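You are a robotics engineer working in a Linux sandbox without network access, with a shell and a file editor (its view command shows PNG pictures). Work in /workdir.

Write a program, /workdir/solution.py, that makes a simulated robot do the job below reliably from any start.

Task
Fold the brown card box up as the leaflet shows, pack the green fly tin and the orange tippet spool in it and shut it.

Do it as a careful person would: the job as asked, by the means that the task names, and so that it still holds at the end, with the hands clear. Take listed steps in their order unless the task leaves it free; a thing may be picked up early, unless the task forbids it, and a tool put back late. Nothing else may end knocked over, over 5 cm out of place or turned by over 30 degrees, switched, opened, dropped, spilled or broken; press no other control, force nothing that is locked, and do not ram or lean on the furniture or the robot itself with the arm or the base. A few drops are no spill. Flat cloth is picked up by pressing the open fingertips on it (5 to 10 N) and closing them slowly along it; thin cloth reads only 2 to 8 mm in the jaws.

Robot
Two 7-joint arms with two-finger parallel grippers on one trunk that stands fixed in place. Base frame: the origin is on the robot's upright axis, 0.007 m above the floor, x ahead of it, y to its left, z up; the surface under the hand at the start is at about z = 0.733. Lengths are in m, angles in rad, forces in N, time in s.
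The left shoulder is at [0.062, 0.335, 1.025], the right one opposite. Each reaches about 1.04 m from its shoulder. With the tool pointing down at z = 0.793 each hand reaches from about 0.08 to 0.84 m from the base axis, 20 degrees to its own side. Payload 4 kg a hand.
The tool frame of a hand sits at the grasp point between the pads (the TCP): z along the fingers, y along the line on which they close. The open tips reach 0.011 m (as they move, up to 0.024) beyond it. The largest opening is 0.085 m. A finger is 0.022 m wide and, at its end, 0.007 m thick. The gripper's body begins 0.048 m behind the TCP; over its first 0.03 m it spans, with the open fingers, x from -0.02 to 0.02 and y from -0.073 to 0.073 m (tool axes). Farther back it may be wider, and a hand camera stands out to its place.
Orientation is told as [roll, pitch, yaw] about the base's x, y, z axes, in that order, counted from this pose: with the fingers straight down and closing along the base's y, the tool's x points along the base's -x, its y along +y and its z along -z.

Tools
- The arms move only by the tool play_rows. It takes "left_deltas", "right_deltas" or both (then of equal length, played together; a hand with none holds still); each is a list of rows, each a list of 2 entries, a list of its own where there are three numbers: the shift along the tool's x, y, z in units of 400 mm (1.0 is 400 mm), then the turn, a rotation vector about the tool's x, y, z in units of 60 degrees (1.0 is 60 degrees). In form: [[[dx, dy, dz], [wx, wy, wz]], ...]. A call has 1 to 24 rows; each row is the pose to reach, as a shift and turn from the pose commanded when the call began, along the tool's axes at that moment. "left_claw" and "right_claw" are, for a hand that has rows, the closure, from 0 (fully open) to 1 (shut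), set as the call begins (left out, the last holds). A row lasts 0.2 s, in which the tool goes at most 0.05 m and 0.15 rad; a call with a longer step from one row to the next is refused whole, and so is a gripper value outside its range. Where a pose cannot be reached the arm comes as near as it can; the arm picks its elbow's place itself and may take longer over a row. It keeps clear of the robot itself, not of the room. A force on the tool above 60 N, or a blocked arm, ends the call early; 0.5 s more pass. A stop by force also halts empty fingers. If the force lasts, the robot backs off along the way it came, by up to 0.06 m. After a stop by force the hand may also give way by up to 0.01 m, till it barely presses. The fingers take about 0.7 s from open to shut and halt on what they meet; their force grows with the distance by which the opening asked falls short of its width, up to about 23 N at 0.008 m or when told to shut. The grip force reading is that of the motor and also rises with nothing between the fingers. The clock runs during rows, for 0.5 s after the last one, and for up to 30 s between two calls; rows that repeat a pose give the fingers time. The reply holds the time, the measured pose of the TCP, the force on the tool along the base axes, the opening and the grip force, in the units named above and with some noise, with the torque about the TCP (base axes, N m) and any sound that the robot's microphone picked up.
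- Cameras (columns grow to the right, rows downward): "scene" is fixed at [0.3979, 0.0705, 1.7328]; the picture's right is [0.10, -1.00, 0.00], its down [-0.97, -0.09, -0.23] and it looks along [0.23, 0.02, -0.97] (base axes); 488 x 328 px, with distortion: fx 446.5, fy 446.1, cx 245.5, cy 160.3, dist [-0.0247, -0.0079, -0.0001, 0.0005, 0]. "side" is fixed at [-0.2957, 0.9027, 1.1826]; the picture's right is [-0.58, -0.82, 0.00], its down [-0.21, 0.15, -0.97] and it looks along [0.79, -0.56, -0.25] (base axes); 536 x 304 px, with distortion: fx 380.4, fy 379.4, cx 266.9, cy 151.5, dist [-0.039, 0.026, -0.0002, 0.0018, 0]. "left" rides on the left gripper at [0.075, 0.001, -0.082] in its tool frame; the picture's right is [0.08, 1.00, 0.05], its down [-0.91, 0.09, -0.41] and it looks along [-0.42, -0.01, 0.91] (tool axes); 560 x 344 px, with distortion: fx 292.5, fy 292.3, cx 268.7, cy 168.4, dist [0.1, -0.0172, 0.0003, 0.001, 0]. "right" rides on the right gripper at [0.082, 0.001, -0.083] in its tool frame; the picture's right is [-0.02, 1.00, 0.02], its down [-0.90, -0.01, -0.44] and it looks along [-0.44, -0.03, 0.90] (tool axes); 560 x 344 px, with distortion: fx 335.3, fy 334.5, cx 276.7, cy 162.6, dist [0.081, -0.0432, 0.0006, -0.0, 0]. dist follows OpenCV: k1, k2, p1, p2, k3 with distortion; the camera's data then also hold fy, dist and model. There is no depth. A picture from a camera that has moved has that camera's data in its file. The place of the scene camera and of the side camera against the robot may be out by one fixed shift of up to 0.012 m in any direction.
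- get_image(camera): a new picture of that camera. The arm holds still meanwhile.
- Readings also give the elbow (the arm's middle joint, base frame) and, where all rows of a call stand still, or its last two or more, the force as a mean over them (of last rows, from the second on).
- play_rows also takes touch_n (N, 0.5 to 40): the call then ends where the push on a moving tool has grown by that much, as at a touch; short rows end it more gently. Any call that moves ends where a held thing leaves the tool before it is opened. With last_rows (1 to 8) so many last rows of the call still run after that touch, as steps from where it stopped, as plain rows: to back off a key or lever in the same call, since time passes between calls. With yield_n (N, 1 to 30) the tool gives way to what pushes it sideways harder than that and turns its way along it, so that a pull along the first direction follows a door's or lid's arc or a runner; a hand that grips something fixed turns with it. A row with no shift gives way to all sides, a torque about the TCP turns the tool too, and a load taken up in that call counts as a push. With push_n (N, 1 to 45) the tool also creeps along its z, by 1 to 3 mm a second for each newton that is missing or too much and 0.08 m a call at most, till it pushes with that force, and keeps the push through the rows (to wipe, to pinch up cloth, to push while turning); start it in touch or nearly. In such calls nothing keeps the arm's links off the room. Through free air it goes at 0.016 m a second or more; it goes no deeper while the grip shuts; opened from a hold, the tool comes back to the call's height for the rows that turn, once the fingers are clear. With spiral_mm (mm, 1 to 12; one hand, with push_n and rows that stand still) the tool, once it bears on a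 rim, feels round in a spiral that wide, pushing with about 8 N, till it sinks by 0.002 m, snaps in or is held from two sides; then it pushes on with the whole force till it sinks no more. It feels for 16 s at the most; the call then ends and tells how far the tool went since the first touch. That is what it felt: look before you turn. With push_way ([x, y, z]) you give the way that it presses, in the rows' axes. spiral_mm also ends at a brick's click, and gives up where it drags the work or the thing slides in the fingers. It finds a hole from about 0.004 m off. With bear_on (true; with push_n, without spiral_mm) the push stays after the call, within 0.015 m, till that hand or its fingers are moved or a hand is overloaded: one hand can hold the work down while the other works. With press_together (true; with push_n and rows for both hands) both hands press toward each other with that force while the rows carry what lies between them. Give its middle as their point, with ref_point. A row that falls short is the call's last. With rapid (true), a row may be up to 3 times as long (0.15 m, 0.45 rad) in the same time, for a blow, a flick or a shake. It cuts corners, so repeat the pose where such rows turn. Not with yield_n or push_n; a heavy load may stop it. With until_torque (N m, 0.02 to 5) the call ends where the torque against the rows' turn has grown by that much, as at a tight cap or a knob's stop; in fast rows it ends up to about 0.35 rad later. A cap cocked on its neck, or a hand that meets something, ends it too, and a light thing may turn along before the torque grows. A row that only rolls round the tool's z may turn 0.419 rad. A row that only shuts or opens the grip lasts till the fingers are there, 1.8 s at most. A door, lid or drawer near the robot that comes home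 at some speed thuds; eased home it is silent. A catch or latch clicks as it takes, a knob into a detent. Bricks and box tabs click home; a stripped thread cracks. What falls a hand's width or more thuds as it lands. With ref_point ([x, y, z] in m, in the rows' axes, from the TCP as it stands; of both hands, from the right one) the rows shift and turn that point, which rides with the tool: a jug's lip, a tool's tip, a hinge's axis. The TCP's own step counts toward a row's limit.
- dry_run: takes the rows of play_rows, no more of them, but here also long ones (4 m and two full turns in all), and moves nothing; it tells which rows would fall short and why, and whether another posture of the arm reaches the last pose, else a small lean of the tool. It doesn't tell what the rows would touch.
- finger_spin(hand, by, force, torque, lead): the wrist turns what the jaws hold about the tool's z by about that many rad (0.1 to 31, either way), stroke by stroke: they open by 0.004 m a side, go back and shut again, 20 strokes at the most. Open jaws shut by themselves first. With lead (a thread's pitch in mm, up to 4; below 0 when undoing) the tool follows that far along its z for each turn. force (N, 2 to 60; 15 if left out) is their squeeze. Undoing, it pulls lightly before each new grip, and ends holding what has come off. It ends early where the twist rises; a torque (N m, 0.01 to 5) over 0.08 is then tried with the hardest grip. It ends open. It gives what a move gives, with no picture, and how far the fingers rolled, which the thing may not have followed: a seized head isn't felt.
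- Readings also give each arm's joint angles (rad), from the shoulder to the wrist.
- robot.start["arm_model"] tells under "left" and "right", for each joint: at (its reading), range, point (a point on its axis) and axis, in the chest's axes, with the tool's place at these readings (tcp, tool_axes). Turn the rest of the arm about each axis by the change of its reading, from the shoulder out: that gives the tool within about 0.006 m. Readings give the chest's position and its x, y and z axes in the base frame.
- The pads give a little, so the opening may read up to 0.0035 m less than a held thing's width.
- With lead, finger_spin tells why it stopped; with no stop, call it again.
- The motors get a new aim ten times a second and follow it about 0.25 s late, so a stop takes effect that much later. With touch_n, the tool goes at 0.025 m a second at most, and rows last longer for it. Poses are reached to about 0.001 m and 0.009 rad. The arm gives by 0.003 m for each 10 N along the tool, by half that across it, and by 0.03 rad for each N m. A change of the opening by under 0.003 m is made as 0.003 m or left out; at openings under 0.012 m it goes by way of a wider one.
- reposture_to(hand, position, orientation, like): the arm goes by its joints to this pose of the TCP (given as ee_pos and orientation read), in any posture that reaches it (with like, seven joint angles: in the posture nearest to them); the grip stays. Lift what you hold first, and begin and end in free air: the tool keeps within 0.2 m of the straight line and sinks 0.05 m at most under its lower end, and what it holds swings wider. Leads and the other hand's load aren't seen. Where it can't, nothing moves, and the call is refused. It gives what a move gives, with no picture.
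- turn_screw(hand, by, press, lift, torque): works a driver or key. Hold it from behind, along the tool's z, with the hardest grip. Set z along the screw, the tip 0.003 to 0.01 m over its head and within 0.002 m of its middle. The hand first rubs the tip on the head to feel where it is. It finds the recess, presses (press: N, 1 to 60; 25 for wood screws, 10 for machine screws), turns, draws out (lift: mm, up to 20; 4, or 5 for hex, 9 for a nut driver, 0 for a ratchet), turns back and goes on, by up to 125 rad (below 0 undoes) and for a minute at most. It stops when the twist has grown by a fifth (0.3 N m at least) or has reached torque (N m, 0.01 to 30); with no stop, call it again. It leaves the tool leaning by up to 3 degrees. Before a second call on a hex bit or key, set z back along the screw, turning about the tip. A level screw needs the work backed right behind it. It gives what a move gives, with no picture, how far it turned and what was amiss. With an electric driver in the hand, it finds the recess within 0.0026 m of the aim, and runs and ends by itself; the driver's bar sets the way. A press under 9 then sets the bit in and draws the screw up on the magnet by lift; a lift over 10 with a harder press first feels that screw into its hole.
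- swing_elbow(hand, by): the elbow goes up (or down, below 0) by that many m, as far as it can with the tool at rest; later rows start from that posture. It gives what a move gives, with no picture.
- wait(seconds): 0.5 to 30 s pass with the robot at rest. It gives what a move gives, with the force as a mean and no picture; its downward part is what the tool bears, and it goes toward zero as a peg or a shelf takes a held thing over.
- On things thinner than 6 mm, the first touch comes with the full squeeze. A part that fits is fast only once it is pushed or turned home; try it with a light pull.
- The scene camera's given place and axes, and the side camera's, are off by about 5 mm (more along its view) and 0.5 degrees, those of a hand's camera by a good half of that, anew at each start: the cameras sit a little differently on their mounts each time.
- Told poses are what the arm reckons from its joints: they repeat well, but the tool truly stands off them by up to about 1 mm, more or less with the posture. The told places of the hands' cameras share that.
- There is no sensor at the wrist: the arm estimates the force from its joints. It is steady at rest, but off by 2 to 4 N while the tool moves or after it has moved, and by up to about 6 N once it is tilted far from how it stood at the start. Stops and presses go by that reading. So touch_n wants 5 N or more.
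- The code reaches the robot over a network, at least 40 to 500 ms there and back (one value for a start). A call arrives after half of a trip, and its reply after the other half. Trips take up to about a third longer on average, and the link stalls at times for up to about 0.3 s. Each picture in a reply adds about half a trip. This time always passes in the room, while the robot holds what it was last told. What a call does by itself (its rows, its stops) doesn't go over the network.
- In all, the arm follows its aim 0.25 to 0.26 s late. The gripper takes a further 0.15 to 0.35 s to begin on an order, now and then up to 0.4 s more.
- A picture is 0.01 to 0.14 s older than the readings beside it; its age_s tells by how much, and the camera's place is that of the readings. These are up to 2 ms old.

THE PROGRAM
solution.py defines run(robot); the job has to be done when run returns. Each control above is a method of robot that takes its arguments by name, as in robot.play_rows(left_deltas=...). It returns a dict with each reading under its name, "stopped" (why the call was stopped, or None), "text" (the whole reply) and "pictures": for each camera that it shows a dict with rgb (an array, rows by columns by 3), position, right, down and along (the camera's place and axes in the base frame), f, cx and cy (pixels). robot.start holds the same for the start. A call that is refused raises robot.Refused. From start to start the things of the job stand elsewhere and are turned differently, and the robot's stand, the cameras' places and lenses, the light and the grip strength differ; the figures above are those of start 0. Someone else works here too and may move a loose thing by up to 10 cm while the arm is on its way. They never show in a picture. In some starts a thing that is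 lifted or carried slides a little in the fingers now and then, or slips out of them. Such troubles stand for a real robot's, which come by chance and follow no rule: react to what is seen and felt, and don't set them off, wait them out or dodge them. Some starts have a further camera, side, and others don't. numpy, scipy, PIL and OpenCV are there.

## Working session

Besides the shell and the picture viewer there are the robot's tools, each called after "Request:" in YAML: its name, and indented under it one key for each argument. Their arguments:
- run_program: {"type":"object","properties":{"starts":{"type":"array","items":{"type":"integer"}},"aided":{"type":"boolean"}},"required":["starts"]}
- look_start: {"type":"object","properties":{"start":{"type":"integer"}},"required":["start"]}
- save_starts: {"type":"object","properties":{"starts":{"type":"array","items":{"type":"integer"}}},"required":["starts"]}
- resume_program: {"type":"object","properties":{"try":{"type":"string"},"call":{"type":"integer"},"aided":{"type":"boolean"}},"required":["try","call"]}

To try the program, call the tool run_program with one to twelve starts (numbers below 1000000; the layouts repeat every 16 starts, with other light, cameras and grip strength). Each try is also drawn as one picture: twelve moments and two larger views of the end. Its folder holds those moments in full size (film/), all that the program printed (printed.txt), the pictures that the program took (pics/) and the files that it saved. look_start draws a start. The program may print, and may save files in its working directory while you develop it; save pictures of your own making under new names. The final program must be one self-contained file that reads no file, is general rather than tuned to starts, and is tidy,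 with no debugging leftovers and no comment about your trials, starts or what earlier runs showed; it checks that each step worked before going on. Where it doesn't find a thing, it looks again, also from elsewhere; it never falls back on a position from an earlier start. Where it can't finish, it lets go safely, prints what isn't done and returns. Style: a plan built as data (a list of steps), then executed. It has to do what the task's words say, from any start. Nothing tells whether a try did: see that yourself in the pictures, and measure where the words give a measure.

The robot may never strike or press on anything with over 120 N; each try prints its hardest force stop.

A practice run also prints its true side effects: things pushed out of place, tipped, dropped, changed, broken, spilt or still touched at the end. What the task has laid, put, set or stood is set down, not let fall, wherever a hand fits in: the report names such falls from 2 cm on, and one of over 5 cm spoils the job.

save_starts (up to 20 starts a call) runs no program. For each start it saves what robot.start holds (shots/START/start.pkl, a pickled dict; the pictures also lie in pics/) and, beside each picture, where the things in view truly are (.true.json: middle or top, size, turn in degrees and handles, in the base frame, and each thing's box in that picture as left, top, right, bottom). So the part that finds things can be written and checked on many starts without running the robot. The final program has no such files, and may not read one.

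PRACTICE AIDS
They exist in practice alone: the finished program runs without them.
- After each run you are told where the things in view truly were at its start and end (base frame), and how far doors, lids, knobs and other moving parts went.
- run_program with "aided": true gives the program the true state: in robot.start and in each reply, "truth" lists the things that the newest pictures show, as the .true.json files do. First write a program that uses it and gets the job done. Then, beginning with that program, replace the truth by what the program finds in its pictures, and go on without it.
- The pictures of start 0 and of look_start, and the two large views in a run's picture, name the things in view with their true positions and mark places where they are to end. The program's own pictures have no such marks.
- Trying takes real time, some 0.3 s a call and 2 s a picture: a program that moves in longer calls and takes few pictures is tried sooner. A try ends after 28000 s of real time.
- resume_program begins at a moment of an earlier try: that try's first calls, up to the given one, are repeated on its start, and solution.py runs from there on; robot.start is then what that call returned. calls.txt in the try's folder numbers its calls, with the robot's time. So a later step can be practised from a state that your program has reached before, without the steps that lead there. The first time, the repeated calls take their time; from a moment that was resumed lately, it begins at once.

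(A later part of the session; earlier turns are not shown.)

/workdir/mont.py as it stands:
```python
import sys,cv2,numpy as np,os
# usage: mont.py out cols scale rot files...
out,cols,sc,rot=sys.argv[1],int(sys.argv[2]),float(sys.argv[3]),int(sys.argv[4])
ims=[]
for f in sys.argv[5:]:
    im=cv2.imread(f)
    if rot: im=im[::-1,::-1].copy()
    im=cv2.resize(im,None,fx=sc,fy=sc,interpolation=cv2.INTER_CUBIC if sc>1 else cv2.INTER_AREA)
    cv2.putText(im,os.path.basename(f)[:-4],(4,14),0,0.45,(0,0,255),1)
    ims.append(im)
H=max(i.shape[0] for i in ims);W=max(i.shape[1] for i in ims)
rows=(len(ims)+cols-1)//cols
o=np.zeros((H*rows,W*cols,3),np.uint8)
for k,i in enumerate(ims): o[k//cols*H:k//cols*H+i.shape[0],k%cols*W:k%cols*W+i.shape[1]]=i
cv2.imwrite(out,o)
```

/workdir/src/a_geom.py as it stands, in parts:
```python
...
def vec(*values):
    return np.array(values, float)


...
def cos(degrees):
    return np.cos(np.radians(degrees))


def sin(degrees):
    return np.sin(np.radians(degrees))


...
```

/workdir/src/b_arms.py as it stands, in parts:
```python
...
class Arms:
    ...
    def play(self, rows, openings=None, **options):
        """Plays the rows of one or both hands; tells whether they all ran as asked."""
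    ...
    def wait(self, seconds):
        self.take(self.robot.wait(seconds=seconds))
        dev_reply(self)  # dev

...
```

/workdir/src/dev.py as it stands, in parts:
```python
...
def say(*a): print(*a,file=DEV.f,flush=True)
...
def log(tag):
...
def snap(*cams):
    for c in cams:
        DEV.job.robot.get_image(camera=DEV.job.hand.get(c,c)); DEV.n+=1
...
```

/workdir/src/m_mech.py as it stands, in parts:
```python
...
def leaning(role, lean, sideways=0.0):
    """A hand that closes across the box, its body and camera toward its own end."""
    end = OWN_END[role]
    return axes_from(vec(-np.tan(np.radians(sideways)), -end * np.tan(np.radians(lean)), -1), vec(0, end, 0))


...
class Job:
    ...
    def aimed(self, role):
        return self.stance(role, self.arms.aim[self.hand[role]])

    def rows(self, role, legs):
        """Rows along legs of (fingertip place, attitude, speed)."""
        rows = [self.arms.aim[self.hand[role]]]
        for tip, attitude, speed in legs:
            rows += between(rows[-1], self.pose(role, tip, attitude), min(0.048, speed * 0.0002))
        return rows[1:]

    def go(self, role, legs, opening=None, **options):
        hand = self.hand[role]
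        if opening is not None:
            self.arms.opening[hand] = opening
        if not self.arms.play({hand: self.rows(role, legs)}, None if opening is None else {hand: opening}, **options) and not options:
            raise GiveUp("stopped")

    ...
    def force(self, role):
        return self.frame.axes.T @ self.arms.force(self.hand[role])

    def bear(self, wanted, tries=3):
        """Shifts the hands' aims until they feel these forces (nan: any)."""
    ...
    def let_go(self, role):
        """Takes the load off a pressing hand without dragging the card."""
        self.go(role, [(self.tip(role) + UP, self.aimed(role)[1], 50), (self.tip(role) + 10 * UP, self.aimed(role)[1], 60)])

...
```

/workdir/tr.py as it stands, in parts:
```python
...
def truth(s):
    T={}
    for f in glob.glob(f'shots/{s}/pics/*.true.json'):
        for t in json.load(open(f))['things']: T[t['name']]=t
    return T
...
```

```bash
cd /workdir && cat e1.py; cat runs/025_start10/log.txt | cut -c1-220; cat runs/025_start10/calls.txt | tail -5; ls runs/025_start10 runs/025_start10/pics
```

```text
def run(robot):
    j=Job(robot)
    try:
        j.front2();j.roll();snap('F','scene')
    except GiveUp as e: say('GIVEUP',e)
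#104 223s relaxed: F[-0.6 -97.7 73.0]f[-2 3 -5]w3 B[0.3 -15.2 5.5]f[-2 -0 28] box[0 -1 1]176 FW=60 IW=9 LBE=88 LFE=88 LS=85 RBE=88 RFE=88 RS=85 WT=10 
#105 225s open: F[-0.2 -98.1 75.7]f[-0 -0 -1]w46 B[0.3 -15.2 5.5]f[-2 -1 28] box[0 -1 1]176 FW=50 IW=7 
#106 228s off: F[0.1 -176.1 115.4]f[1 -2 0]w46 B[0.3 -15.2 5.5]f[-2 -0 28] box[0 -1 1]176 FW=44 WT=9 
#109 233s bear: F[-0.6 -175.7 115.4]f[2 -1 0]w46 B[-0.2 42.6 5.6]f[3 3 28] box[-1 -0 1]176  
#109 233s hold: F[-0.6 -175.7 115.4]f[2 -1 0]w46 B[-0.2 42.6 5.6]f[3 3 28] box[-1 -0 1]176  
#110 234s p3: F[0.1 -160.4 64.8]f[1 -2 0] B[0.3 42.9 5.6]f[3 3 27] box[-0 -0 1]176  
#111 236s p3 -105 74 30: F[-0.2 -114.8 68.5]f[2 -1 1] B[0.2 42.8 5.6]f[3 3 27] box[-0 -0 1]176 FW=56 
#112 237s p3 -80 84 30: F[-0.1 -90.1 78.3]f[2 -3 -1] B[0.1 42.8 5.6]f[3 3 27] box[-0 -0 1]176 FW=74 
#113 238s p3 -56 82 28: F[-0.7 -66.7 77.1]f[1 -2 2] B[-0.0 42.8 5.6]f[3 3 27] box[-0 -0 1]176 FW=90 LFE=90 RFE=90 WT=12 
#114 240s p3 -36 74 22: F[-1.1 -48.9 71.6]f[1 -6 3] B[-0.0 42.9 5.6]f[2 2 27] box[-0 -0 1]176 FW=92 IW=17 LFE=108 RFE=110 WT=38 
#115 241s p3 -36 68 15: F[-0.4 -26.5 72.2]f[-0 -6 2] B[-0.1 42.9 5.6]f[2 3 27] box[-0 -0 1]176 LFE=105 RFE=107 WT=53 
#116 242s p3 -42 62 12: F[-0.3 -29.1 67.0]f[2 1 7] B[-0.1 42.9 5.6]f[2 3 27] box[-0 -0 1]176 FW=88 LFE=93 RFE=93 WT=64 
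#117 242s p3 -44 54 10: F[-0.3 -31.1 60.2]f[4 0 8] B[-0.2 42.9 5.6]f[2 3 26] box[-0 -0 1]176 FW=84 IW=20 LFE=90 LS=87 RFE=89 RS=87 WT=79 
#118 243s p3 -44 44 6: F[-0.5 -30.3 51.3]f[3 1 10] B[-0.3 42.9 5.6]f[2 2 26] box[-0 -0 1]176 FW=86 IW=26 LS=90 RS=90 WT=90 
#119 244s p3 -42 34 3: F[-1.0 -28.4 38.8]f[1 0 7] B[-0.3 42.9 5.6]f[2 3 27] box[-0 -0 1]176 FW=88 IW=39 WT=97 
#120 245s p3 -43 25 0: F[-0.5 -29.6 27.8]f[1 1 3] B[-0.3 42.7 5.7]f[2 3 26] box[-0 -0 1]176 IW=53 
#121 246s p3 -49 20 -3: F[-0.5 -33.6 22.2]f[1 2 5] B[-0.3 42.7 5.7]f[2 2 27] box[-0 -0 1]176 IW=63 
#122 247s p3 -56 20 -3: F[-0.4 -35.1 23.0]f[0 12 3] B[-0.5 41.7 5.7]f[1 1 27] box[-1 -1 1]176  
#123 248s p3 -62 20 -3: F[-0.5 -37.3 23.7]f[1 13 4] B[-0.9 39.9 6.0]f[1 -2 25] box[-1 -3 1]176 IW=64 
#124 248s p3 -68 20 -3: F[-0.6 -41.3 24.7]f[-1 19 5] B[-1.0 37.6 5.8]f[-1 -6 23] box[-1 -6 1]176 WT=96 
#125 249s p3 -74 20 -3: F[-0.5 -45.0 26.0]f[-0 19 7] B[-0.9 36.2 5.8]f[-1 -8 22] box[-1 -10 1]176 IW=65 
#126 250s p3 -50 20 -3: F[-0.0 -38.8 19.8]f[0 1 2] B[-1.0 36.2 5.8]f[-0 -7 22] box[-1 -10 1]176 IW=59 
   !! hands 7 mm apart at [-14 36 125] in call 127
#127 251s p3 -40 25 -3: F[-0.5 -29.5 24.7]f[1 -0 1] B[-1.0 36.5 5.8]f[-0 -7 23] box[-1 -9 1]176 IW=51 WT=90 
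#128 254s p3 -40 100 0: F[-0.0 -29.0 100.3]f[1 -1 -0] B[-1.2 36.9 5.7]f[-0 -6 23] box[-1 -9 1]176 FW=50 IW=34 LFE=88 LS=87 RFE=88 RS=88 WT=55 
#129 257s p3 -130 100 20: F[0.1 -119.0 103.7]f[2 -1 0] B[-1.2 37.3 5.7]f[0 -5 24] box[-1 -9 1]176  
127 251.4 s play_rows
128 254.4 s play_rows
129 257.0 s play_rows
130 257.1 s get_image
131 257.3 s get_image
runs/025_start10:
calls.txt
film
film.png
log.txt
pics
printed.txt
solution.py
state.jsonl

runs/025_start10/pics:
160_left.json
160_left.png
161_scene.json
161_scene.png
```

```bash
cd /workdir && cat runs/023_start10/log.txt | cut -c1-220; cat runs/024_start10/log.txt | cut -c1-220; python3 - <<'E'
import tr, json
t=tr.truth(10)
print(json.dumps(t,indent=0)[:200] if not isinstance(t,dict) else '')
for k,v in (t.items() if isinstance(t,dict) else []):
    print(k, {a:b for a,b in v.items() if a not in('box',)})
E
```

```text
#119 245s p3: F[0.3 -139.6 68.5]f[2 -1 -1] B[-0.2 42.1 5.6]f[2 3 27] box[-0 -0 1]176 FW=38 IW=26 LBE=88 LFE=88 LS=85 RBE=88 RFE=88 RS=85 WT=12 
#120 246s p3 -105 74 30: F[0.4 -115.7 68.5]f[0 -1 0] B[-0.3 42.1 5.6]f[2 2 25] box[-0 -0 1]176 FW=49 
#121 248s p3 -80 84 30: F[0.9 -90.8 78.4]f[2 -3 0] B[-0.4 42.1 5.6]f[2 2 26] box[-0 -0 1]176 FW=66 IW=27 WT=13 
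#122 249s p3 -56 82 28: F[0.5 -66.6 77.1]f[2 -3 2] B[-0.4 42.1 5.6]f[2 2 25] box[-0 -0 1]176 FW=80 IW=35 WT=18 
#123 250s p3 -36 74 22: F[-0.3 -48.2 71.4]f[1 -4 2] B[-0.6 42.2 5.6]f[2 2 26] box[-0 -0 1]176 FW=90 IW=41 LFE=91 RFE=91 WT=22 
#124 252s p3 -36 68 15: F[-0.3 -27.8 71.7]f[0 -6 4] B[-0.7 42.2 5.6]f[2 2 25] box[-0 -0 1]176 FW=91 IW=47 LFE=100 RFE=101 WT=28 
#125 252s p3 -42 62 12: F[-0.2 -30.3 67.2]f[-0 -1 7] B[-0.7 42.2 5.6]f[2 2 26] box[-0 -0 1]176 FW=88 IW=58 LFE=89 RFE=89 WT=31 
#126 253s p3 -44 54 10: F[-0.1 -32.6 59.3]f[2 -1 7] B[-0.7 42.2 5.6]f[2 2 25] box[-0 -0 1]176 FW=85 IW=75 WT=36 
#127 254s p3 -44 44 6: F[-0.1 -31.5 48.7]f[2 0 6] B[-0.7 42.2 5.6]f[2 2 25] box[-0 -0 1]176 FW=88 IW=96 
#128 255s p3 -42 34 3: F[-0.4 -28.7 38.5]f[1 1 6] B[-0.8 42.1 5.6]f[2 2 25] box[-0 -0 1]176 FW=89 IW=108 WT=34 
#129 256s p3 -43 25 0: F[-0.8 -27.2 30.7]f[1 4 10] B[-0.8 42.1 5.6]f[2 2 25] box[-0 -0 1]176 IW=112 LS=85 
#130 257s p3 -49 20 -3: F[-1.1 -30.2 27.2]f[3 6 11] B[-0.8 42.1 5.6]f[1 2 26] box[-0 -0 1]176 IW=114 RS=86 WT=39 
#131 258s p3 -56 20 -3: F[-0.9 -33.8 24.3]f[-2 11 4] B[-0.8 41.9 5.7]f[1 2 25] box[-0 -0 1]176 IW=115 LS=86 WT=44 
#132 258s p3 -62 20 -3: F[-0.5 -42.0 21.8]f[-1 8 1] B[-1.4 40.1 5.8]f[0 0 26] box[-0 -2 1]176 FW=90 IW=120 RS=87 WT=49 
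#133 259s p3 -68 20 -3: F[-0.4 -47.6 20.1]f[-2 12 -0] B[-1.3 39.9 5.8]f[0 -0 25] box[-0 -3 1]176 IW=124 LFE=90 LS=88 RFE=90 WT=55 
#134 260s p3 -74 20 -3: F[0.0 -51.5 20.0]f[-1 13 -2] B[-1.5 39.0 5.8]f[-0 -3 24] box[-1 -6 1]176 IW=122 WT=57 
#135 261s p3 -50 20 -3: F[0.8 -39.3 19.4]f[0 -1 1] B[-1.5 38.9 5.8]f[-0 -3 24] box[-1 -6 1]176 IW=114 RS=88 WT=47 
#136 262s p3 -40 25 -3: F[0.3 -29.8 24.4]f[1 -2 1] B[-1.5 39.0 5.8]f[-0 -2 24] box[-1 -6 1]176 FW=88 IW=104 WT=43 
#137 264s p3 -40 100 0: F[0.0 -29.7 100.1]f[0 -2 -2] B[-1.5 39.2 5.8]f[-0 -2 24] box[-1 -6 1]176 FW=51 IW=68 LFE=88 LS=87 RFE=88 WT=27 
#138 267s p3 -130 100 20: F[0.4 -119.6 103.2]f[2 -0 0] B[-1.6 39.4 5.8]f[-0 -1 25] box[-1 -6 1]176  
#134 260s -68 20: F[-0.2 -47.5 20.5]f[-1 12 -1] B[-1.2 39.6 5.7]f[-0 -1 25] box[-0 -3 1]176 FW=90 IW=121 LBE=88 LFE=90 LS=88 RBE=88 RFE=90 RS=88 WT=56 
#135 261s -68 16: F[-0.1 -47.7 20.4]f[1 12 6] B[-1.4 39.5 5.9]f[-0 -2 24] box[-0 -3 1]176  
#136 262s -68 12: F[-0.1 -47.7 20.1]f[3 12 13] B[-1.4 39.5 5.9]f[-0 -2 24] box[-0 -3 1]176 IW=120 WT=58 
#137 262s -68 8: F[-0.6 -47.0 17.6]f[3 11 16] B[-1.5 39.5 5.9]f[-1 -2 24] box[-0 -3 1]176 IW=118 WT=59 
#138 263s -68 4: F[-0.1 -47.3 8.1]f[0 12 9] B[-1.4 38.9 5.9]f[0 -3 25] box[-0 -4 1]176  
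#139 264s -68 0: F[-0.4 -47.1 5.4]f[0 12 9] B[-1.4 38.9 5.9]f[-0 -3 25] box[-0 -5 1]176  
#140 265s -68 -4: F[-0.3 -47.4 2.7]f[1 11 13] B[-1.4 38.9 5.9]f[-0 -3 24] box[-0 -5 1]176 IW=119 
#141 266s -60 18: F[1.6 -47.2 16.9]f[2 2 -2] B[-1.3 38.4 5.8]f[-0 -3 24] box[-0 -5 1]176 IW=120 WT=54 
#142 267s -40 25: F[-0.3 -29.8 25.5]f[0 -0 3] B[-1.4 38.5 5.8]f[-0 -3 25] box[-0 -5 1]176 FW=88 IW=102 WT=46 
#143 270s -40 100: F[-0.4 -29.3 100.1]f[1 -1 -0] B[-1.4 38.7 5.8]f[-0 -3 25] box[-0 -5 1]176 FW=52 IW=70 LFE=87 LS=87 RFE=88 WT=32 
#144 273s -130 100: F[-0.2 -118.9 104.3]f[2 -2 1] B[-1.5 39.0 5.8]f[-0 -2 26] box[-0 -4 1]176  

brown card box {'name': 'brown card box', 'centre': [0.519, 0.074, 0.735], 'size': [0.183, 0.128, 0.003], 'yaw': 176.0, 'tilt': 0, 'foot_top_z': [0.733, 0.736]}
green fly tin {'name': 'green fly tin', 'centre': [0.593, 0.405, 0.741], 'size': [0.079, 0.049, 0.016], 'yaw': -45.0, 'tilt': 0, 'foot_top_z': [0.733, 0.749]}
brown card box inside {'name': 'brown card box inside', 'top': [0.519, 0.072, 0.736], 'size': [0.156, 0.091], 'yaw': 176.0}
orange tippet spool {'name': 'orange tippet spool', 'centre': [0.659, -0.314, 0.741], 'size': [0.054, 0.054, 0.016], 'yaw': -74.0, 'tilt': 0, 'foot_top_z': [0.733, 0.75]}
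brown card box lid flap {'name': 'brown card box lid flap', 'centre': [0.5, -0.185, 0.735], 'handles': [[0.499, -0.201, 0.735]], 'moves': 'turns', 'axis': [-1.0, 0.07, 0.0], 'pivot': [0.502, -0.162, 0.735], 'now': -0.0, 'shut_open': [90.0, 0.0]}
brown card box lid {'name': 'brown card box lid', 'centre': [0.506, -0.104, 0.735], 'moves': 'turns', 'axis': [-1.0, 0.07, 0.0], 'pivot': [0.51, -0.045, 0.735], 'now': -0.0, 'shut_open': [90.0, 0.0]}
brown card box left lid wing {'name': 'brown card box left lid wing', 'centre': [0.613, -0.114, 0.735], 'handles': [[0.631, -0.129, 0.735]], 'moves': 'turns', 'axis': [-0.07, -1.0, 0.0], 'pivot': [0.593, -0.11, 0.735], 'now': 0.0, 'shut_open': [90.0, 0.0]}
brown card box back wall {'name': 'brown card box back wall', 'centre': [0.512, -0.017, 0.735], 'moves': 'turns', 'axis': [-1.0, 0.07, 0.0], 'pivot': [0.514, 0.01, 0.735], 'now': -0.0, 'shut_open': [90.0, 0.0]}
brown card box right lid wing {'name': 'brown card box right lid wing', 'centre': [0.399, -0.099, 0.735], 'handles': [[0.379, -0.111, 0.735]], 'moves': 'turns', 'axis': [0.07, 1.0, 0.0], 'pivot': [0.419, -0.098, 0.735], 'now': 0.0, 'shut_open': [90.0, 0.0]}
brown card box inner wall {'name': 'brown card box inner wall', 'centre': [0.53, 0.227, 0.735], 'handles': [[0.531, 0.246, 0.735]], 'moves': 'turns', 'axis': [1.0, -0.07, 0.0], 'pivot': [0.528, 0.2, 0.735], 'now': -0.0, 'shut_open': [90.0, 0.0]}
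brown card box left back ear {'name': 'brown card box left back ear', 'centre': [0.631, -0.024, 0.735], 'handles': [[0.619, -0.046, 0.735]], 'moves': 'turns', 'axis': [-1.0, 0.07, 0.0], 'pivot': [0.634, 0.005, 0.735], 'now': 0.0, 'shut_open': [90.0, 0.0]}
brown card box wall top {'name': 'brown card box wall top', 'centre': [0.528, 0.197, 0.735], 'moves': 'turns', 'axis': [1.0, -0.07, 0.0], 'pivot': [0.527, 0.193, 0.735], 'now': -0.0, 'shut_open': [90.0, 0.0]}
brown card box front wall {'name': 'brown card box front wall', 'centre': [0.525, 0.166, 0.735], 'moves': 'turns', 'axis': [1.0, -0.07, 0.0], 'pivot': [0.523, 0.138, 0.735], 'now': -0.0, 'shut_open': [90.0, 0.0]}
brown card box right back ear {'name': 'brown card box right back ear', 'centre': [0.394, -0.007, 0.735], 'handles': [[0.396, -0.03, 0.735]], 'moves': 'turns', 'axis': [-1.0, 0.07, 0.0], 'pivot': [0.395, 0.022, 0.735], 'now': 0.0, 'shut_open': [90.0, 0.0]}
brown card box right front ear {'name': 'brown card box right front ear', 'centre': [0.407, 0.173, 0.735], 'handles': [[0.412, 0.195, 0.735]], 'moves': 'turns', 'axis': [1.0, -0.07, 0.0], 'pivot': [0.404, 0.143, 0.735], 'now': -0.0, 'shut_open': [90.0, 0.0]}
brown card box left front ear {'name': 'brown card box left front ear', 'centre': [0.644, 0.156, 0.735], 'handles': [[0.635, 0.179, 0.735]], 'moves': 'turns', 'axis': [1.0, -0.07, 0.0], 'pivot': [0.643, 0.126, 0.735], 'now': -0.0, 'shut_open': [90.0, 0.0]}
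```

View /workdir/start0/pics/000_scene.png

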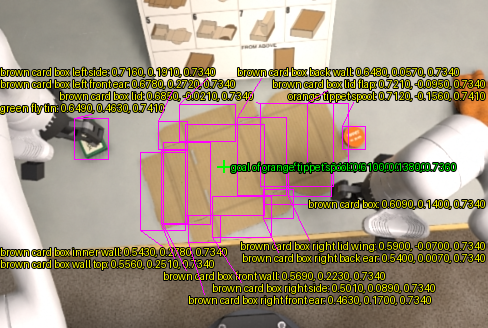

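```bash
cd /workdir && cat > e1.py <<'E'
def run(robot):
    j=Job(robot)
    def leg(y, z, lean, across=-11, speed=40):
        return vec(0, y - across * cos(lean), z - across * sin(lean)), leaning("F", lean), speed
    try:
        j.bear({'B':vec(0,0,42)},2)
        for y,z in [(-39,12),(-36,4.5),(-46,4.5)]:
            j.go('F',[leg(y,z,-2)]); log('p %d %d'%(y,z))
        for y,z in [(-54,5),(-60,6),(-66,7),(-72,8),(-78,8),(-80,6)]:
            tip,att=j.aimed('B')
            j.arms.play({j.hand['F']:j.rows('F',[leg(y,z,-2)]*2),j.hand['B']:j.rows('B',[(tip+vec(0,2,0),att,20)])}); log('p %d %d'%(y,z))
        for y,z in [(-55,6),(-45,10),(-30,20),(-30,100)]:
            j.go('F',[leg(y,z,0)]); log('p %d %d'%(y,z))
    except GiveUp as e: say('GIVEUP',e)
E
./B 25 120
```

```text
(no output)
```

Request:
resume_program:
  try: "025_start10"
  call: 120
  aided: true

```text
start 10: the program ran to its end; ended at 263 s after 15 calls; force stops 0; side effects: swap box is still touched; picture: runs/026_start10/film.png
truly, at the start (base frame, m): brown card box middle [0.519, 0.074, 0.735], turned 176.0 degrees; green fly tin middle [0.593, 0.405, 0.741], turned -45.0 degrees; brown card box inside top [0.519, 0.072, 0.736], turned 176.0 degrees; orange tippet spool middle [0.659, -0.314, 0.741], turned -74.0 degrees; brown card box lid flap middle [0.5, -0.185, 0.735], turned to -0.0 degrees (shut 90.0, open 0.0); brown card box lid middle [0.506, -0.104, 0.735], turned to -0.0 degrees (shut 90.0, open 0.0); brown card box left lid wing middle [0.613, -0.114, 0.735], turned to 0.0 degrees (shut 90.0, open 0.0); brown card box back wall middle [0.512, -0.017, 0.735], turned to -0.0 degrees (shut 90.0, open 0.0); brown card box right lid wing middle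 [0.399, -0.099, 0.735], turned to 0.0 degrees (shut 90.0, open 0.0); brown card box inner wall middle [0.53, 0.227, 0.735], turned to -0.0 degrees (shut 90.0, open 0.0); brown card box left back ear middle [0.631, -0.024, 0.735], turned to 0.0 degrees (shut 90.0, open 0.0); brown card box wall top middle [0.528, 0.197, 0.735], turned to -0.0 degrees (shut 90.0, open 0.0); brown card box front wall middle [0.525, 0.166, 0.735], turned to -0.0 degrees (shut 90.0, open 0.0); brown card box right back ear middle [0.394, -0.007, 0.735], turned to 0.0 degrees (shut 90.0, open 0.0); brown card box right front ear middle [0.407, 0.173, 0.735], turned to -0.0 degrees (shut 90.0, open 0.0); brown card box left front ear middle [0.644, 0.156, 0.735], turned to -0.0 degrees (shut 90.0, open 0.0)
truly, at the end (base frame, m): brown card box middle [0.524, 0.076, 0.735], turned 176.0 degrees; green fly tin middle [0.593, 0.405, 0.741], turned -45.0 degrees; brown card box inside top [0.524, 0.075, 0.736], turned 176.0 degrees; orange tippet spool middle [0.659, -0.314, 0.741], turned -74.0 degrees; brown card box back wall middle [0.517, -0.015, 0.735], turned to 0.2 degrees (shut 90.0, open 0.0); brown card box right back ear middle [0.457, 0.02, 0.762], turned to 87.8 degrees (shut 90.0, open 0.0); brown card box left back ear middle [0.581, 0.01, 0.762], turned to 88.0 degrees (shut 90.0, open 0.0); brown card box wall top middle [0.528, 0.137, 0.791], turned to 69.5 degrees (shut 90.0, open 0.0); brown card box inner wall middle [0.528, 0.133, 0.765], turned to 108.9 degrees (shut 90.0, open 0.0); brown card box front wall middle [0.529, 0.14, 0.762], turned to 89.8 degrees (shut 90.0, open 0.0); brown card box right side middle [0.433, 0.083, 0.762], turned to 89.9 degrees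 (shut 90.0, open 0.0); brown card box left side middle [0.615, 0.07, 0.762], turned to 89.9 degrees (shut 90.0, open 0.0); brown card box left front ear middle [0.59, 0.133, 0.762], turned to 89.6 degrees (shut 90.0, open 0.0); brown card box right front ear middle [0.466, 0.142, 0.762], turned to 89.6 degrees (shut 90.0, open 0.0); brown card box lid middle [0.51, -0.101, 0.735], turned to -0.2 degrees (shut 90.0, open 0.0); brown card box right lid wing middle [0.403, -0.096, 0.735], turned to 0.0 degrees (shut 90.0, open 0.0)
truly, parts that move: brown card box lid flap turns from 90 (shut) to 0 (open) degrees: -0 at the start, -0 to -0 on the way, -0 at the end; brown card box lid turns from 90 (shut) to 0 (open) degrees: -0 at the start, -0.2 to -0 on the way, -0.2 at the end; brown card box left lid wing turns from 90 (shut) to 0 (open) degrees: 0 at the start, 0 to 0 on the way, 0 at the end; brown card box back wall turns from 90 (shut) to 0 (open) degrees: -0 at the start, -0 to 0.2 on the way, 0.2 at the end; brown card box right lid wing turns from 90 (shut) to 0 (open) degrees: 0 at the start, 0 to 0 on the way, 0 at the end; brown card box inner wall turns from 90 (shut) to 0 (open) degrees: -0 at the start, -0 to 109 on the way, 108.9 at the end; brown card box left back ear turns from 90 (shut) to 0 (open) degrees: 0 at the start, 0 to 88.1 on the way, 88 at the end; brown card box wall top turns from 90 (shut) to 0 (open) degrees: -0 at the start, -0 to 97.2 on the way, 69.5 at the end
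```

```bash
cd /workdir && ./L
```

```text
#121 246s bear: F[-0.6 -29.5 27.6]f[0 2 2] B[-0.2 42.7 5.4]f[4 3 38] box[-0 -0 1]176 FW=89 IW=54 LBE=88 LFE=90 LS=90 RBE=88 RFE=90 RS=90 WT=97 
#122 247s bear: F[-0.6 -29.6 27.6]f[0 2 2] B[-0.3 42.7 5.5]f[1 -0 39] box[-0 -0 1]176  
#123 248s p -39 12: F[-0.2 -26.5 13.1]f[0 2 2] B[-0.3 42.7 5.5]f[1 -0 39] box[-0 -0 1]176 IW=59 
#124 249s p -36 4: F[0.8 -24.7 4.2]f[1 2 2] B[-0.3 42.7 5.5]f[1 -0 40] box[-0 -0 1]176  
#125 250s p -46 4: F[0.8 -28.2 3.6]f[0 10 -2] B[-0.3 42.6 5.5]f[1 -1 39] box[-0 -0 1]176 IW=64 WT=96 
#126 252s p -54 5: F[0.7 -34.3 4.4]f[-1 12 -2] B[-0.3 42.3 5.6]f[-0 -4 40] box[-0 -1 1]176 IW=86 WT=81 
#127 253s p -60 6: F[0.7 -40.1 5.8]f[0 12 -2] B[-0.3 42.1 5.6]f[-1 -7 38] box[-0 -1 1]176 IW=101 WT=72 
#128 254s p -66 7: F[0.5 -45.0 6.3]f[1 15 -2] B[-0.3 41.9 5.6]f[-1 -10 38] box[-0 -1 1]176 FW=90 IW=109 WT=70 
#129 255s p -72 8: F[0.7 -45.2 6.3]f[-1 23 -6] B[-0.2 41.8 5.7]f[-2 -14 37] box[-0 -1 1]176  
#130 256s p -78 8: F[1.3 -46.5 6.3]f[-3 30 -7] B[-0.0 40.8 5.9]f[-3 -18 35] box[-0 -2 1]176  
#131 257s p -80 6: F[1.4 -46.8 6.3]f[-2 31 -4] B[0.0 41.2 5.9]f[-3 -20 34] box[-0 -3 1]176  
#132 258s p -55 6: F[0.6 -43.5 6.2]f[0 1 0] B[0.4 43.5 5.8]f[-2 -17 36] box[-0 -1 1]176  
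#133 259s p -45 10: F[-0.0 -35.4 10.1]f[1 -1 -0] B[0.2 45.0 5.8]f[-1 -14 37] box[-0 1 1]176  
#134 260s p -30 20: F[-0.5 -19.3 20.4]f[1 -1 0] B[0.2 45.2 5.8]f[-1 -14 37] box[-0 1 1]176  
#135 263s p -30 100: F[-0.3 -18.7 100.5]f[2 -2 -1] B[0.6 45.7 5.9]f[-1 -13 37] box[-1 2 1]176  
```

```bash
cd /workdir && cat > e1.py <<'E'
def run(robot):
    j=Job(robot)
    try:
        j.bear({'B':vec(0,0,25)},2)
        att=leaning('F',5)
        j.go('F',[(vec(0,-50,100),att,150),(vec(0,-50,64),att,100)])
        snap('F')
        for z in range(60,34,-3):
            j.go('F',[(vec(0,-50,z),att,20)]*2); log('z %d'%z)
            if j.force('F')[2]>46: break
        j.arms.wait(4); log('w')
        j.go('F',[(vec(0,-50,100),att,80)]); log('up')
        j.let_go('B'); j.go('B',[(vec(0,120,110),leaning('B',35),150)]); j.go('F',[(vec(0,-150,110),leaning('F',20),150)]); log('end')
        snap('B','F','scene')
    except GiveUp as e: say('GIVEUP',e)
E
./B 26 135
```

```text
(no output)
```

Request:
resume_program:
  try: "026_start10"
  call: 135
  aided: true

```text
start 10: the program ran to its end; ended at 287 s after 21 calls; force stops 0; side effects: none; picture: runs/027_start10/film.png
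truly, at the start (base frame, m): brown card box middle [0.519, 0.074, 0.735], turned 176.0 degrees; green fly tin middle [0.593, 0.405, 0.741], turned -45.0 degrees; brown card box inside top [0.519, 0.072, 0.736], turned 176.0 degrees; orange tippet spool middle [0.659, -0.314, 0.741], turned -74.0 degrees; brown card box lid flap middle [0.5, -0.185, 0.735], turned to -0.0 degrees (shut 90.0, open 0.0); brown card box lid middle [0.506, -0.104, 0.735], turned to -0.0 degrees (shut 90.0, open 0.0); brown card box left lid wing middle [0.613, -0.114, 0.735], turned to 0.0 degrees (shut 90.0, open 0.0); brown card box back wall middle [0.512, -0.017, 0.735], turned to -0.0 degrees (shut 90.0, open 0.0); brown card box right lid wing middle [0.399, -0.099, 0.735], turned to 0.0 degrees (shut 90.0, open 0.0); brown card box inner wall middle [0.53, 0.227, 0.735], turned to -0.0 degrees (shut 90.0, open 0.0); brown card box left back ear middle [0.631, -0.024, 0.735], turned to 0.0 degrees (shut 90.0, open 0.0); brown card box wall top middle [0.528, 0.197, 0.735], turned to -0.0 degrees (shut 90.0, open 0.0); brown card box front wall middle [0.525, 0.166, 0.735], turned to -0.0 degrees (shut 90.0, open 0.0); brown card box right back ear middle [0.394, -0.007, 0.735], turned to 0.0 degrees (shut 90.0, open 0.0); brown card box right front ear middle [0.407, 0.173, 0.735], turned to -0.0 degrees (shut 90.0, open 0.0); brown card box left front ear middle [0.644, 0.156, 0.735], turned to -0.0 degrees (shut 90.0, open 0.0)
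truly, at the end (base frame, m): brown card box middle [0.524, 0.076, 0.735], turned 176.0 degrees; green fly tin middle [0.593, 0.405, 0.741], turned -45.0 degrees; brown card box inside top [0.524, 0.074, 0.736], turned 176.0 degrees; orange tippet spool middle [0.659, -0.314, 0.741], turned -74.0 degrees; brown card box wall top middle [0.528, 0.137, 0.791], turned to 69.7 degrees (shut 90.0, open 0.0); brown card box back wall middle [0.517, -0.016, 0.735], turned to 0.1 degrees (shut 90.0, open 0.0); brown card box lid middle [0.51, -0.102, 0.735], turned to -0.1 degrees (shut 90.0, open 0.0); brown card box left back ear middle [0.582, 0.01, 0.763], turned to 88.0 degrees (shut 90.0, open 0.0); brown card box right back ear middle [0.457, 0.019, 0.762], turned to 87.8 degrees (shut 90.0, open 0.0); brown card box front wall middle [0.529, 0.14, 0.762], turned to 89.8 degrees (shut 90.0, open 0.0); brown card box inner wall middle [0.528, 0.133, 0.765], turned to 108.2 degrees (shut 90.0, open 0.0); brown card box left front ear middle [0.591, 0.132, 0.763], turned to 89.6 degrees (shut 90.0, open 0.0); brown card box right front ear middle [0.466, 0.141, 0.762], turned to 89.6 degrees (shut 90.0, open 0.0); brown card box left lid wing middle [0.617, -0.113, 0.735], turned to 0.0 degrees (shut 90.0, open 0.0); brown card box right lid wing middle [0.403, -0.097, 0.735], turned to 0.0 degrees (shut 90.0, open 0.0); brown card box lid flap middle [0.504, -0.183, 0.735], turned to 0.0 degrees (shut 90.0, open 0.0)
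truly, parts that move: brown card box lid flap turns from 90 (shut) to 0 (open) degrees: -0 at the start, -0 to -0 on the way, 0 at the end; brown card box lid turns from 90 (shut) to 0 (open) degrees: -0 at the start, -0.2 to -0 on the way, -0.1 at the end; brown card box left lid wing turns from 90 (shut) to 0 (open) degrees: 0 at the start, 0 to 0 on the way, 0 at the end; brown card box back wall turns from 90 (shut) to 0 (open) degrees: -0 at the start, -0 to 0.2 on the way, 0.1 at the end; brown card box right lid wing turns from 90 (shut) to 0 (open) degrees: 0 at the start, 0 to 0 on the way, 0 at the end; brown card box inner wall turns from 90 (shut) to 0 (open) degrees: -0 at the start, -0 to 109 on the way, 108.2 at the end; brown card box left back ear turns from 90 (shut) to 0 (open) degrees: 0 at the start, 0 to 88.1 on the way, 88 at the end; brown card box wall top turns from 90 (shut) to 0 (open) degrees: -0 at the start, -0 to 97.2 on the way, 69.7 at the end
```

```bash
cd /workdir && ./L; ls runs/027*/pics
```

```text
#136 264s bear: F[0.1 -19.0 99.9]f[2 -2 -1] B[0.4 45.8 5.6]f[0 -3 31] box[-1 2 1]176 FW=90 IW=109 LBE=88 LFE=90 LS=90 RBE=88 RFE=90 RS=90 WT=70 
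#137 265s bear: F[-0.0 -18.9 100.0]f[2 -2 -1] B[0.4 45.8 5.5]f[-1 -1 27] box[-1 2 1]176  
#140 268s z 60: F[-0.5 -50.5 60.8]f[-1 -1 2] B[0.4 45.8 5.5]f[-1 -1 27] box[-1 2 1]176  
#141 269s z 57: F[-0.5 -50.5 60.5]f[1 -1 7] B[0.4 45.8 5.5]f[-1 -1 27] box[-1 2 1]176  
#142 270s z 54: F[-0.5 -50.5 60.4]f[3 -2 13] B[0.4 45.8 5.5]f[-1 -1 27] box[-1 2 1]176  
#143 271s z 51: F[-0.6 -50.5 60.3]f[4 -3 17] B[0.4 45.8 5.5]f[-1 -1 26] box[-1 2 1]176  
#144 272s z 48: F[-0.5 -50.4 60.2]f[6 -3 22] B[0.4 45.8 5.5]f[-2 -1 26] box[-1 2 1]176  
#145 273s z 45: F[-0.5 -50.4 60.1]f[7 -4 28] B[0.4 45.8 5.5]f[-2 -1 26] box[-1 2 1]176  
#146 274s z 42: F[-0.6 -50.4 60.1]f[9 -4 33] B[0.3 45.8 5.5]f[-2 -2 26] box[-1 2 1]176  
#147 275s z 39: F[-0.6 -50.4 60.0]f[11 -5 38] B[0.3 45.8 5.5]f[-2 -2 26] box[-1 2 1]176  
#148 276s z 36: F[-0.6 -50.4 60.0]f[13 -5 44] B[0.3 45.8 5.5]f[-2 -2 26] box[-1 2 1]176  
#149 281s w: F[-0.7 -50.3 60.0]f[13 -5 44] B[0.3 45.9 5.5]f[-2 -2 26] box[-1 2 1]176 IW=108 LS=88 
#150 282s up: F[-0.1 -50.8 100.1]f[2 -1 -1] B[0.3 45.9 5.5]f[-1 -1 26] box[-1 2 1]176  
#153 287s end: F[-0.5 -150.8 110.1]f[1 -0 1] B[-0.2 120.3 109.6]f[-2 1 -2] box[-1 2 1]176  
173_left.json
173_left.png
190_right.json
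190_right.png
191_left.json
191_left.png
192_scene.json
192_scene.png
```

```bash
cd /workdir && python3 mont.py v/a.png 2 1.5 0 runs/027*/pics/*.png
```

```text
(no output)
```

View /workdir/v/a.png

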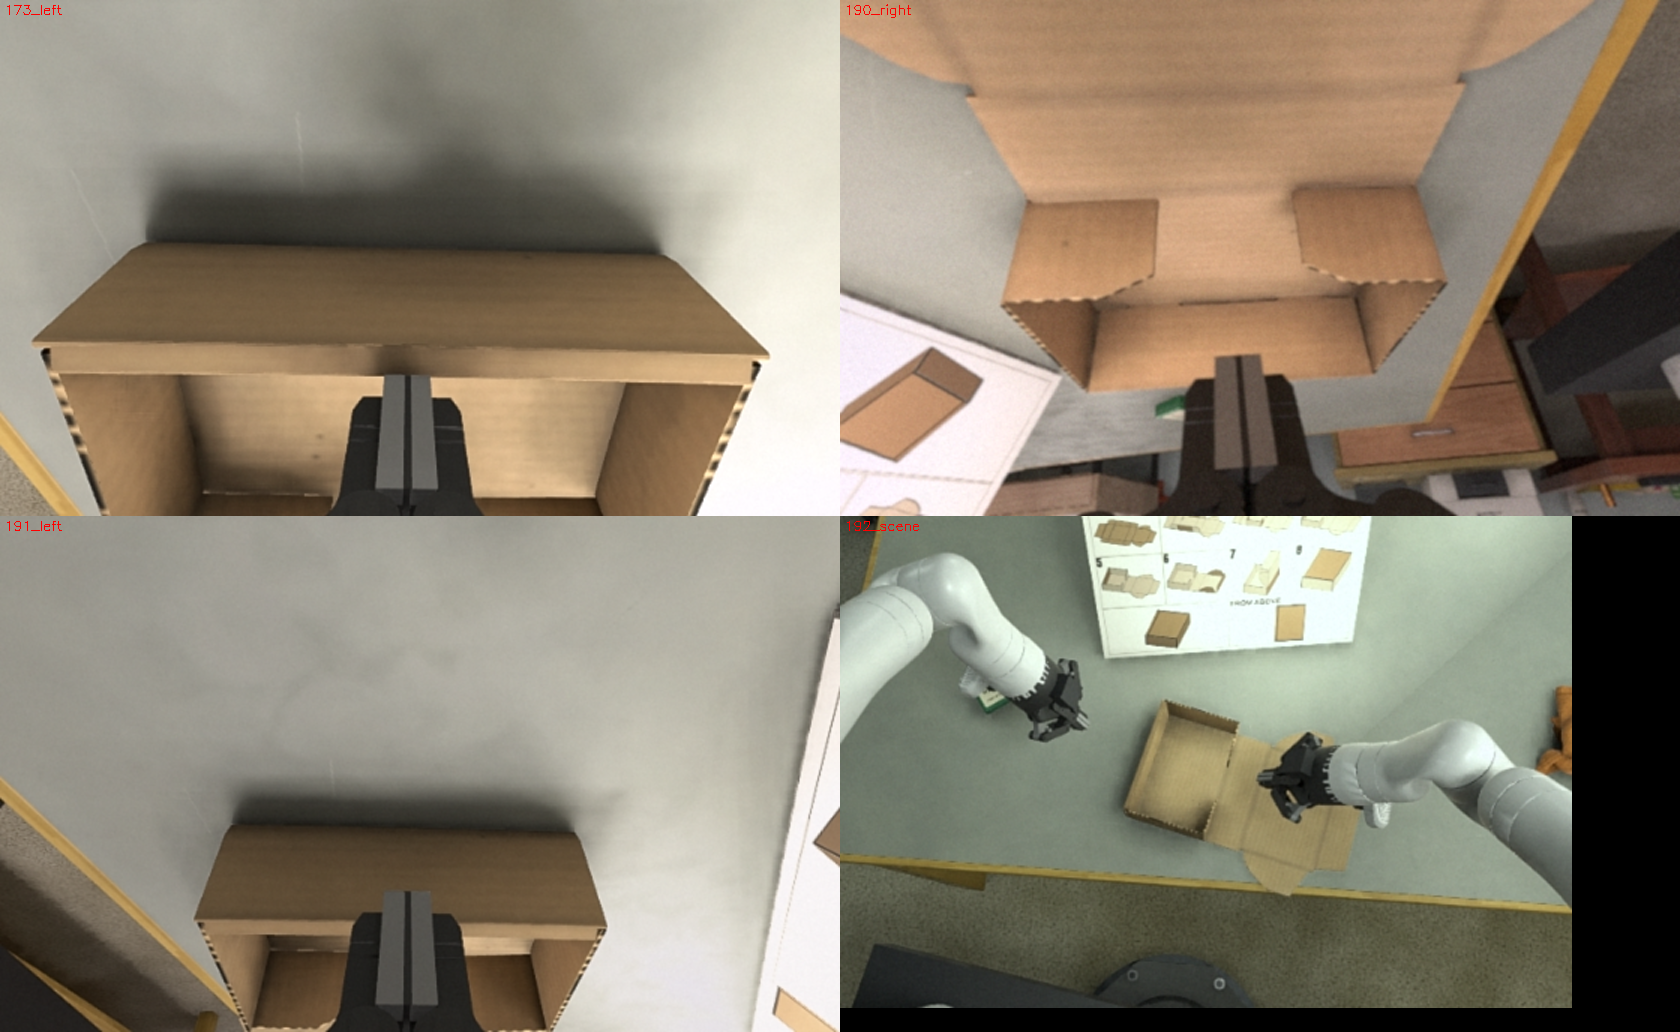

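```bash
cd /workdir && cat > e1.py <<'E'
def run(robot):
    j=Job(robot)
    def leg(y, z, lean, across=-11, speed=40):
        return vec(0, y - across * cos(lean), z - across * sin(lean)), leaning("F", lean), speed
    try:
        j.bear({'B':vec(0,0,40)},1)
        for y,z in [(-39,12),(-36,5),(-46,5)]:
            j.go('F',[leg(y,z,-2)]); log('p %d %d'%(y,z))
        for y,z,l in [(-54,6,-3),(-60,7,-5),(-66,9,-8),(-70,9,-8),(-74,9,-8)]:
            tip,att=j.aimed('B')
            j.arms.play({j.hand['F']:j.rows('F',[leg(y,z,l)]*2),j.hand['B']:j.rows('B',[(tip+vec(0,2,0),att,20)])}); log('p %d %d'%(y,z))
        for y,z,l in [(-55,9,-8),(-45,12,-2),(-40,40,0),(-45,70,5)]:
            j.go('F',[leg(y,z,l)]); log('p %d %d'%(y,z))
        j.bear({'B':vec(0,0,25)},2)
        att=leaning('F',5)
        j.go('F',[(vec(0,-50,66),att,100)])
        for z in range(58,30,-4):
            j.go('F',[(vec(0,-50,z),att,20)]*2); log('z %d'%z)
            if j.force('F')[2]>40: break
        j.arms.wait(4); log('w')
        j.go('F',[(vec(0,-50,100),att,80)]); log('up')
        j.let_go('B'); j.go('B',[(vec(0,120,110),leaning('B',35),150)]); j.go('F',[(vec(0,-150,110),leaning('F',20),150)]); log('end')
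        snap('B')
    except GiveUp as e: say('GIVEUP',e)
E
./B 25 120
```

```text
(no output)
```

Request:
resume_program:
  try: "025_start10"
  call: 120
  aided: true

```text
start 10: the program ran to its end; ended at 283 s after 29 calls; force stops 0; side effects: none; picture: runs/028_start10/film.png
truly, at the start (base frame, m): brown card box middle [0.519, 0.074, 0.735], turned 176.0 degrees; green fly tin middle [0.593, 0.405, 0.741], turned -45.0 degrees; brown card box inside top [0.519, 0.072, 0.736], turned 176.0 degrees; orange tippet spool middle [0.659, -0.314, 0.741], turned -74.0 degrees; brown card box lid flap middle [0.5, -0.185, 0.735], turned to -0.0 degrees (shut 90.0, open 0.0); brown card box lid middle [0.506, -0.104, 0.735], turned to -0.0 degrees (shut 90.0, open 0.0); brown card box left lid wing middle [0.613, -0.114, 0.735], turned to 0.0 degrees (shut 90.0, open 0.0); brown card box back wall middle [0.512, -0.017, 0.735], turned to -0.0 degrees (shut 90.0, open 0.0); brown card box right lid wing middle [0.399, -0.099, 0.735], turned to 0.0 degrees (shut 90.0, open 0.0); brown card box inner wall middle [0.53, 0.227, 0.735], turned to -0.0 degrees (shut 90.0, open 0.0); brown card box left back ear middle [0.631, -0.024, 0.735], turned to 0.0 degrees (shut 90.0, open 0.0); brown card box wall top middle [0.528, 0.197, 0.735], turned to -0.0 degrees (shut 90.0, open 0.0); brown card box front wall middle [0.525, 0.166, 0.735], turned to -0.0 degrees (shut 90.0, open 0.0); brown card box right back ear middle [0.394, -0.007, 0.735], turned to 0.0 degrees (shut 90.0, open 0.0); brown card box right front ear middle [0.407, 0.173, 0.735], turned to -0.0 degrees (shut 90.0, open 0.0); brown card box left front ear middle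 [0.644, 0.156, 0.735], turned to -0.0 degrees (shut 90.0, open 0.0)
truly, at the end (base frame, m): brown card box middle [0.525, 0.077, 0.735], turned 176.0 degrees; green fly tin middle [0.593, 0.405, 0.741], turned -45.0 degrees; brown card box inside top [0.525, 0.075, 0.736], turned 176.0 degrees; orange tippet spool middle [0.659, -0.314, 0.741], turned -74.0 degrees; brown card box wall top middle [0.529, 0.138, 0.79], turned to 94.0 degrees (shut 90.0, open 0.0); brown card box back wall middle [0.519, -0.015, 0.735], turned to 0.0 degrees (shut 90.0, open 0.0); brown card box lid middle [0.513, -0.101, 0.735], turned to -0.0 degrees (shut 90.0, open 0.0); brown card box right back ear middle [0.459, 0.019, 0.762], turned to 87.8 degrees (shut 90.0, open 0.0); brown card box left back ear middle [0.583, 0.011, 0.762], turned to 88.0 degrees (shut 90.0, open 0.0); brown card box front wall middle [0.529, 0.141, 0.762], turned to 89.5 degrees (shut 90.0, open 0.0); brown card box inner wall middle [0.529, 0.134, 0.762], turned to 85.3 degrees (shut 90.0, open 0.0); brown card box left front ear middle [0.591, 0.134, 0.762], turned to 89.6 degrees (shut 90.0, open 0.0); brown card box right front ear middle [0.467, 0.142, 0.762], turned to 89.6 degrees (shut 90.0, open 0.0); brown card box right lid wing middle [0.406, -0.097, 0.735], turned to 0.0 degrees (shut 90.0, open 0.0); brown card box left lid wing middle [0.62, -0.111, 0.735], turned to 0.0 degrees (shut 90.0, open 0.0); brown card box lid flap middle [0.508, -0.183, 0.735], turned to 0.0 degrees (shut 90.0, open 0.0)
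truly, parts that move: brown card box lid flap turns from 90 (shut) to 0 (open) degrees: -0 at the start, -0 to -0 on the way, 0 at the end; brown card box lid turns from 90 (shut) to 0 (open) degrees: -0 at the start, -0.1 to -0 on the way, -0 at the end; brown card box left lid wing turns from 90 (shut) to 0 (open) degrees: 0 at the start, 0 to 0 on the way, 0 at the end; brown card box back wall turns from 90 (shut) to 0 (open) degrees: -0 at the start, -0 to 0.1 on the way, 0 at the end; brown card box right lid wing turns from 90 (shut) to 0 (open) degrees: 0 at the start, 0 to 0 on the way, 0 at the end; brown card box inner wall turns from 90 (shut) to 0 (open) degrees: -0 at the start, -0 to 108.8 on the way, 85.3 at the end; brown card box left back ear turns from 90 (shut) to 0 (open) degrees: 0 at the start, 0 to 88.1 on the way, 88 at the end; brown card box wall top turns from 90 (shut) to 0 (open) degrees: -0 at the start, -0 to 97.2 on the way, 94 at the end
```

```bash
cd /workdir && ./L
```

```text
#121 246s bear: F[-0.6 -29.5 27.6]f[0 2 2] B[-0.2 42.7 5.5]f[3 3 36] box[-0 -0 1]176 FW=89 IW=54 LBE=88 LFE=90 LS=90 RBE=88 RFE=90 RS=90 WT=97 
#122 247s p -39 12: F[-0.1 -26.1 12.6]f[1 0 2] B[-0.3 42.7 5.5]f[3 3 36] box[-0 -0 1]176 IW=59 
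#123 248s p -36 5: F[0.2 -25.1 4.5]f[-0 3 1] B[-0.3 42.6 5.5]f[3 2 36] box[-0 -0 1]176 IW=60 
#124 249s p -46 5: F[0.3 -28.3 3.6]f[-1 9 -2] B[-0.4 42.5 5.5]f[3 2 36] box[-0 -0 1]176 IW=64 WT=96 
#125 250s p -54 6: F[0.5 -35.6 5.1]f[0 11 -4] B[-0.7 40.5 5.7]f[2 -4 36] box[-0 -2 1]176 IW=84 WT=83 
#126 251s p -60 7: F[0.8 -40.4 6.7]f[0 13 -3] B[-0.7 40.3 5.8]f[1 -7 34] box[-0 -3 1]176 IW=97 WT=74 
#127 252s p -66 9: F[0.7 -49.0 7.1]f[-0 9 -3] B[-0.7 40.1 5.8]f[-0 -11 33] box[-1 -3 1]176 FW=90 IW=109 WT=71 
#128 253s p -70 9: F[0.6 -49.0 7.1]f[-0 14 -3] B[-0.8 40.1 5.9]f[-1 -15 32] box[-1 -3 1]176  
#129 254s p -74 9: F[0.6 -49.1 7.0]f[0 18 -4] B[-0.8 40.2 5.9]f[-2 -16 32] box[-1 -3 1]176 IW=108 WT=72 
#130 256s p -55 9: F[0.5 -44.1 7.3]f[-2 -1 0] B[-0.9 42.6 5.6]f[-1 -12 33] box[-1 -1 1]176 IW=102 WT=77 
#131 257s p -45 12: F[0.2 -34.4 11.2]f[-1 -1 -1] B[-1.0 42.8 5.6]f[-1 -12 33] box[-1 -0 1]176  
#132 259s p -40 40: F[-0.5 -29.3 39.3]f[1 -0 0] B[-0.9 43.3 5.7]f[-1 -11 34] box[-1 -0 1]176  
#133 261s p -45 70: F[-0.0 -35.0 70.6]f[1 -1 0] B[-0.9 43.6 5.7]f[-0 -10 34] box[-1 1 1]176  
#134 262s bear: F[-0.1 -34.7 70.2]f[1 -1 -0] B[-1.0 43.8 5.6]f[0 -3 28] box[-1 1 1]176 IW=101 WT=78 
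#135 263s bear: F[-0.2 -34.6 70.3]f[1 -1 -0] B[-1.0 43.8 5.5]f[-0 0 27] box[-1 1 1]176  
#137 265s .: F[-0.5 -50.6 59.5]f[2 0 4] B[-1.0 43.8 5.5]f[-0 -0 27] box[-1 1 1]176 IW=98 WT=81  heard: click, click
#137 265s z 58: F[-0.5 -50.6 59.5]f[2 0 4] B[-1.0 43.8 5.5]f[-0 -0 27] box[-1 1 1]176   heard: click, click
#138 266s z 54: F[-0.5 -50.2 59.4]f[4 -1 9] B[-1.0 43.8 5.5]f[-1 -0 27] box[-1 1 1]176  
#139 268s z 50: F[-0.3 -49.9 58.8]f[7 -0 17] B[-1.1 43.8 5.5]f[-1 -0 27] box[-1 1 1]176 IW=96 WT=83 
#140 269s z 46: F[-0.5 -49.7 58.5]f[9 -1 23] B[-1.1 43.8 5.5]f[-1 -0 27] box[-1 1 1]176 IW=92 WT=87 
#141 270s z 42: F[-0.5 -49.4 58.2]f[11 -1 30] B[-1.2 43.8 5.5]f[-1 -1 26] box[-1 1 1]176 IW=89 WT=90 
#142 271s z 38: F[-0.5 -49.3 58.1]f[12 -2 37] B[-1.2 43.8 5.5]f[-1 -1 26] box[-1 1 1]176  
#143 272s z 34: F[-0.6 -49.2 57.9]f[15 -3 44] B[-1.2 43.9 5.5]f[-2 -1 26] box[-1 1 1]176 IW=85 WT=94 
#144 277s w: F[-0.9 -49.1 57.9]f[15 -3 44] B[-1.3 43.9 5.5]f[-2 -1 26] box[-1 1 1]176  
#145 279s up: F[-0.5 -50.0 99.7]f[1 -2 -0] B[-1.4 43.9 5.5]f[-0 -0 27] box[-1 1 1]176  
#148 283s end: F[-0.5 -150.2 109.5]f[1 -1 -0] B[0.2 120.3 109.6]f[-3 2 -1] box[-1 1 1]176  
```

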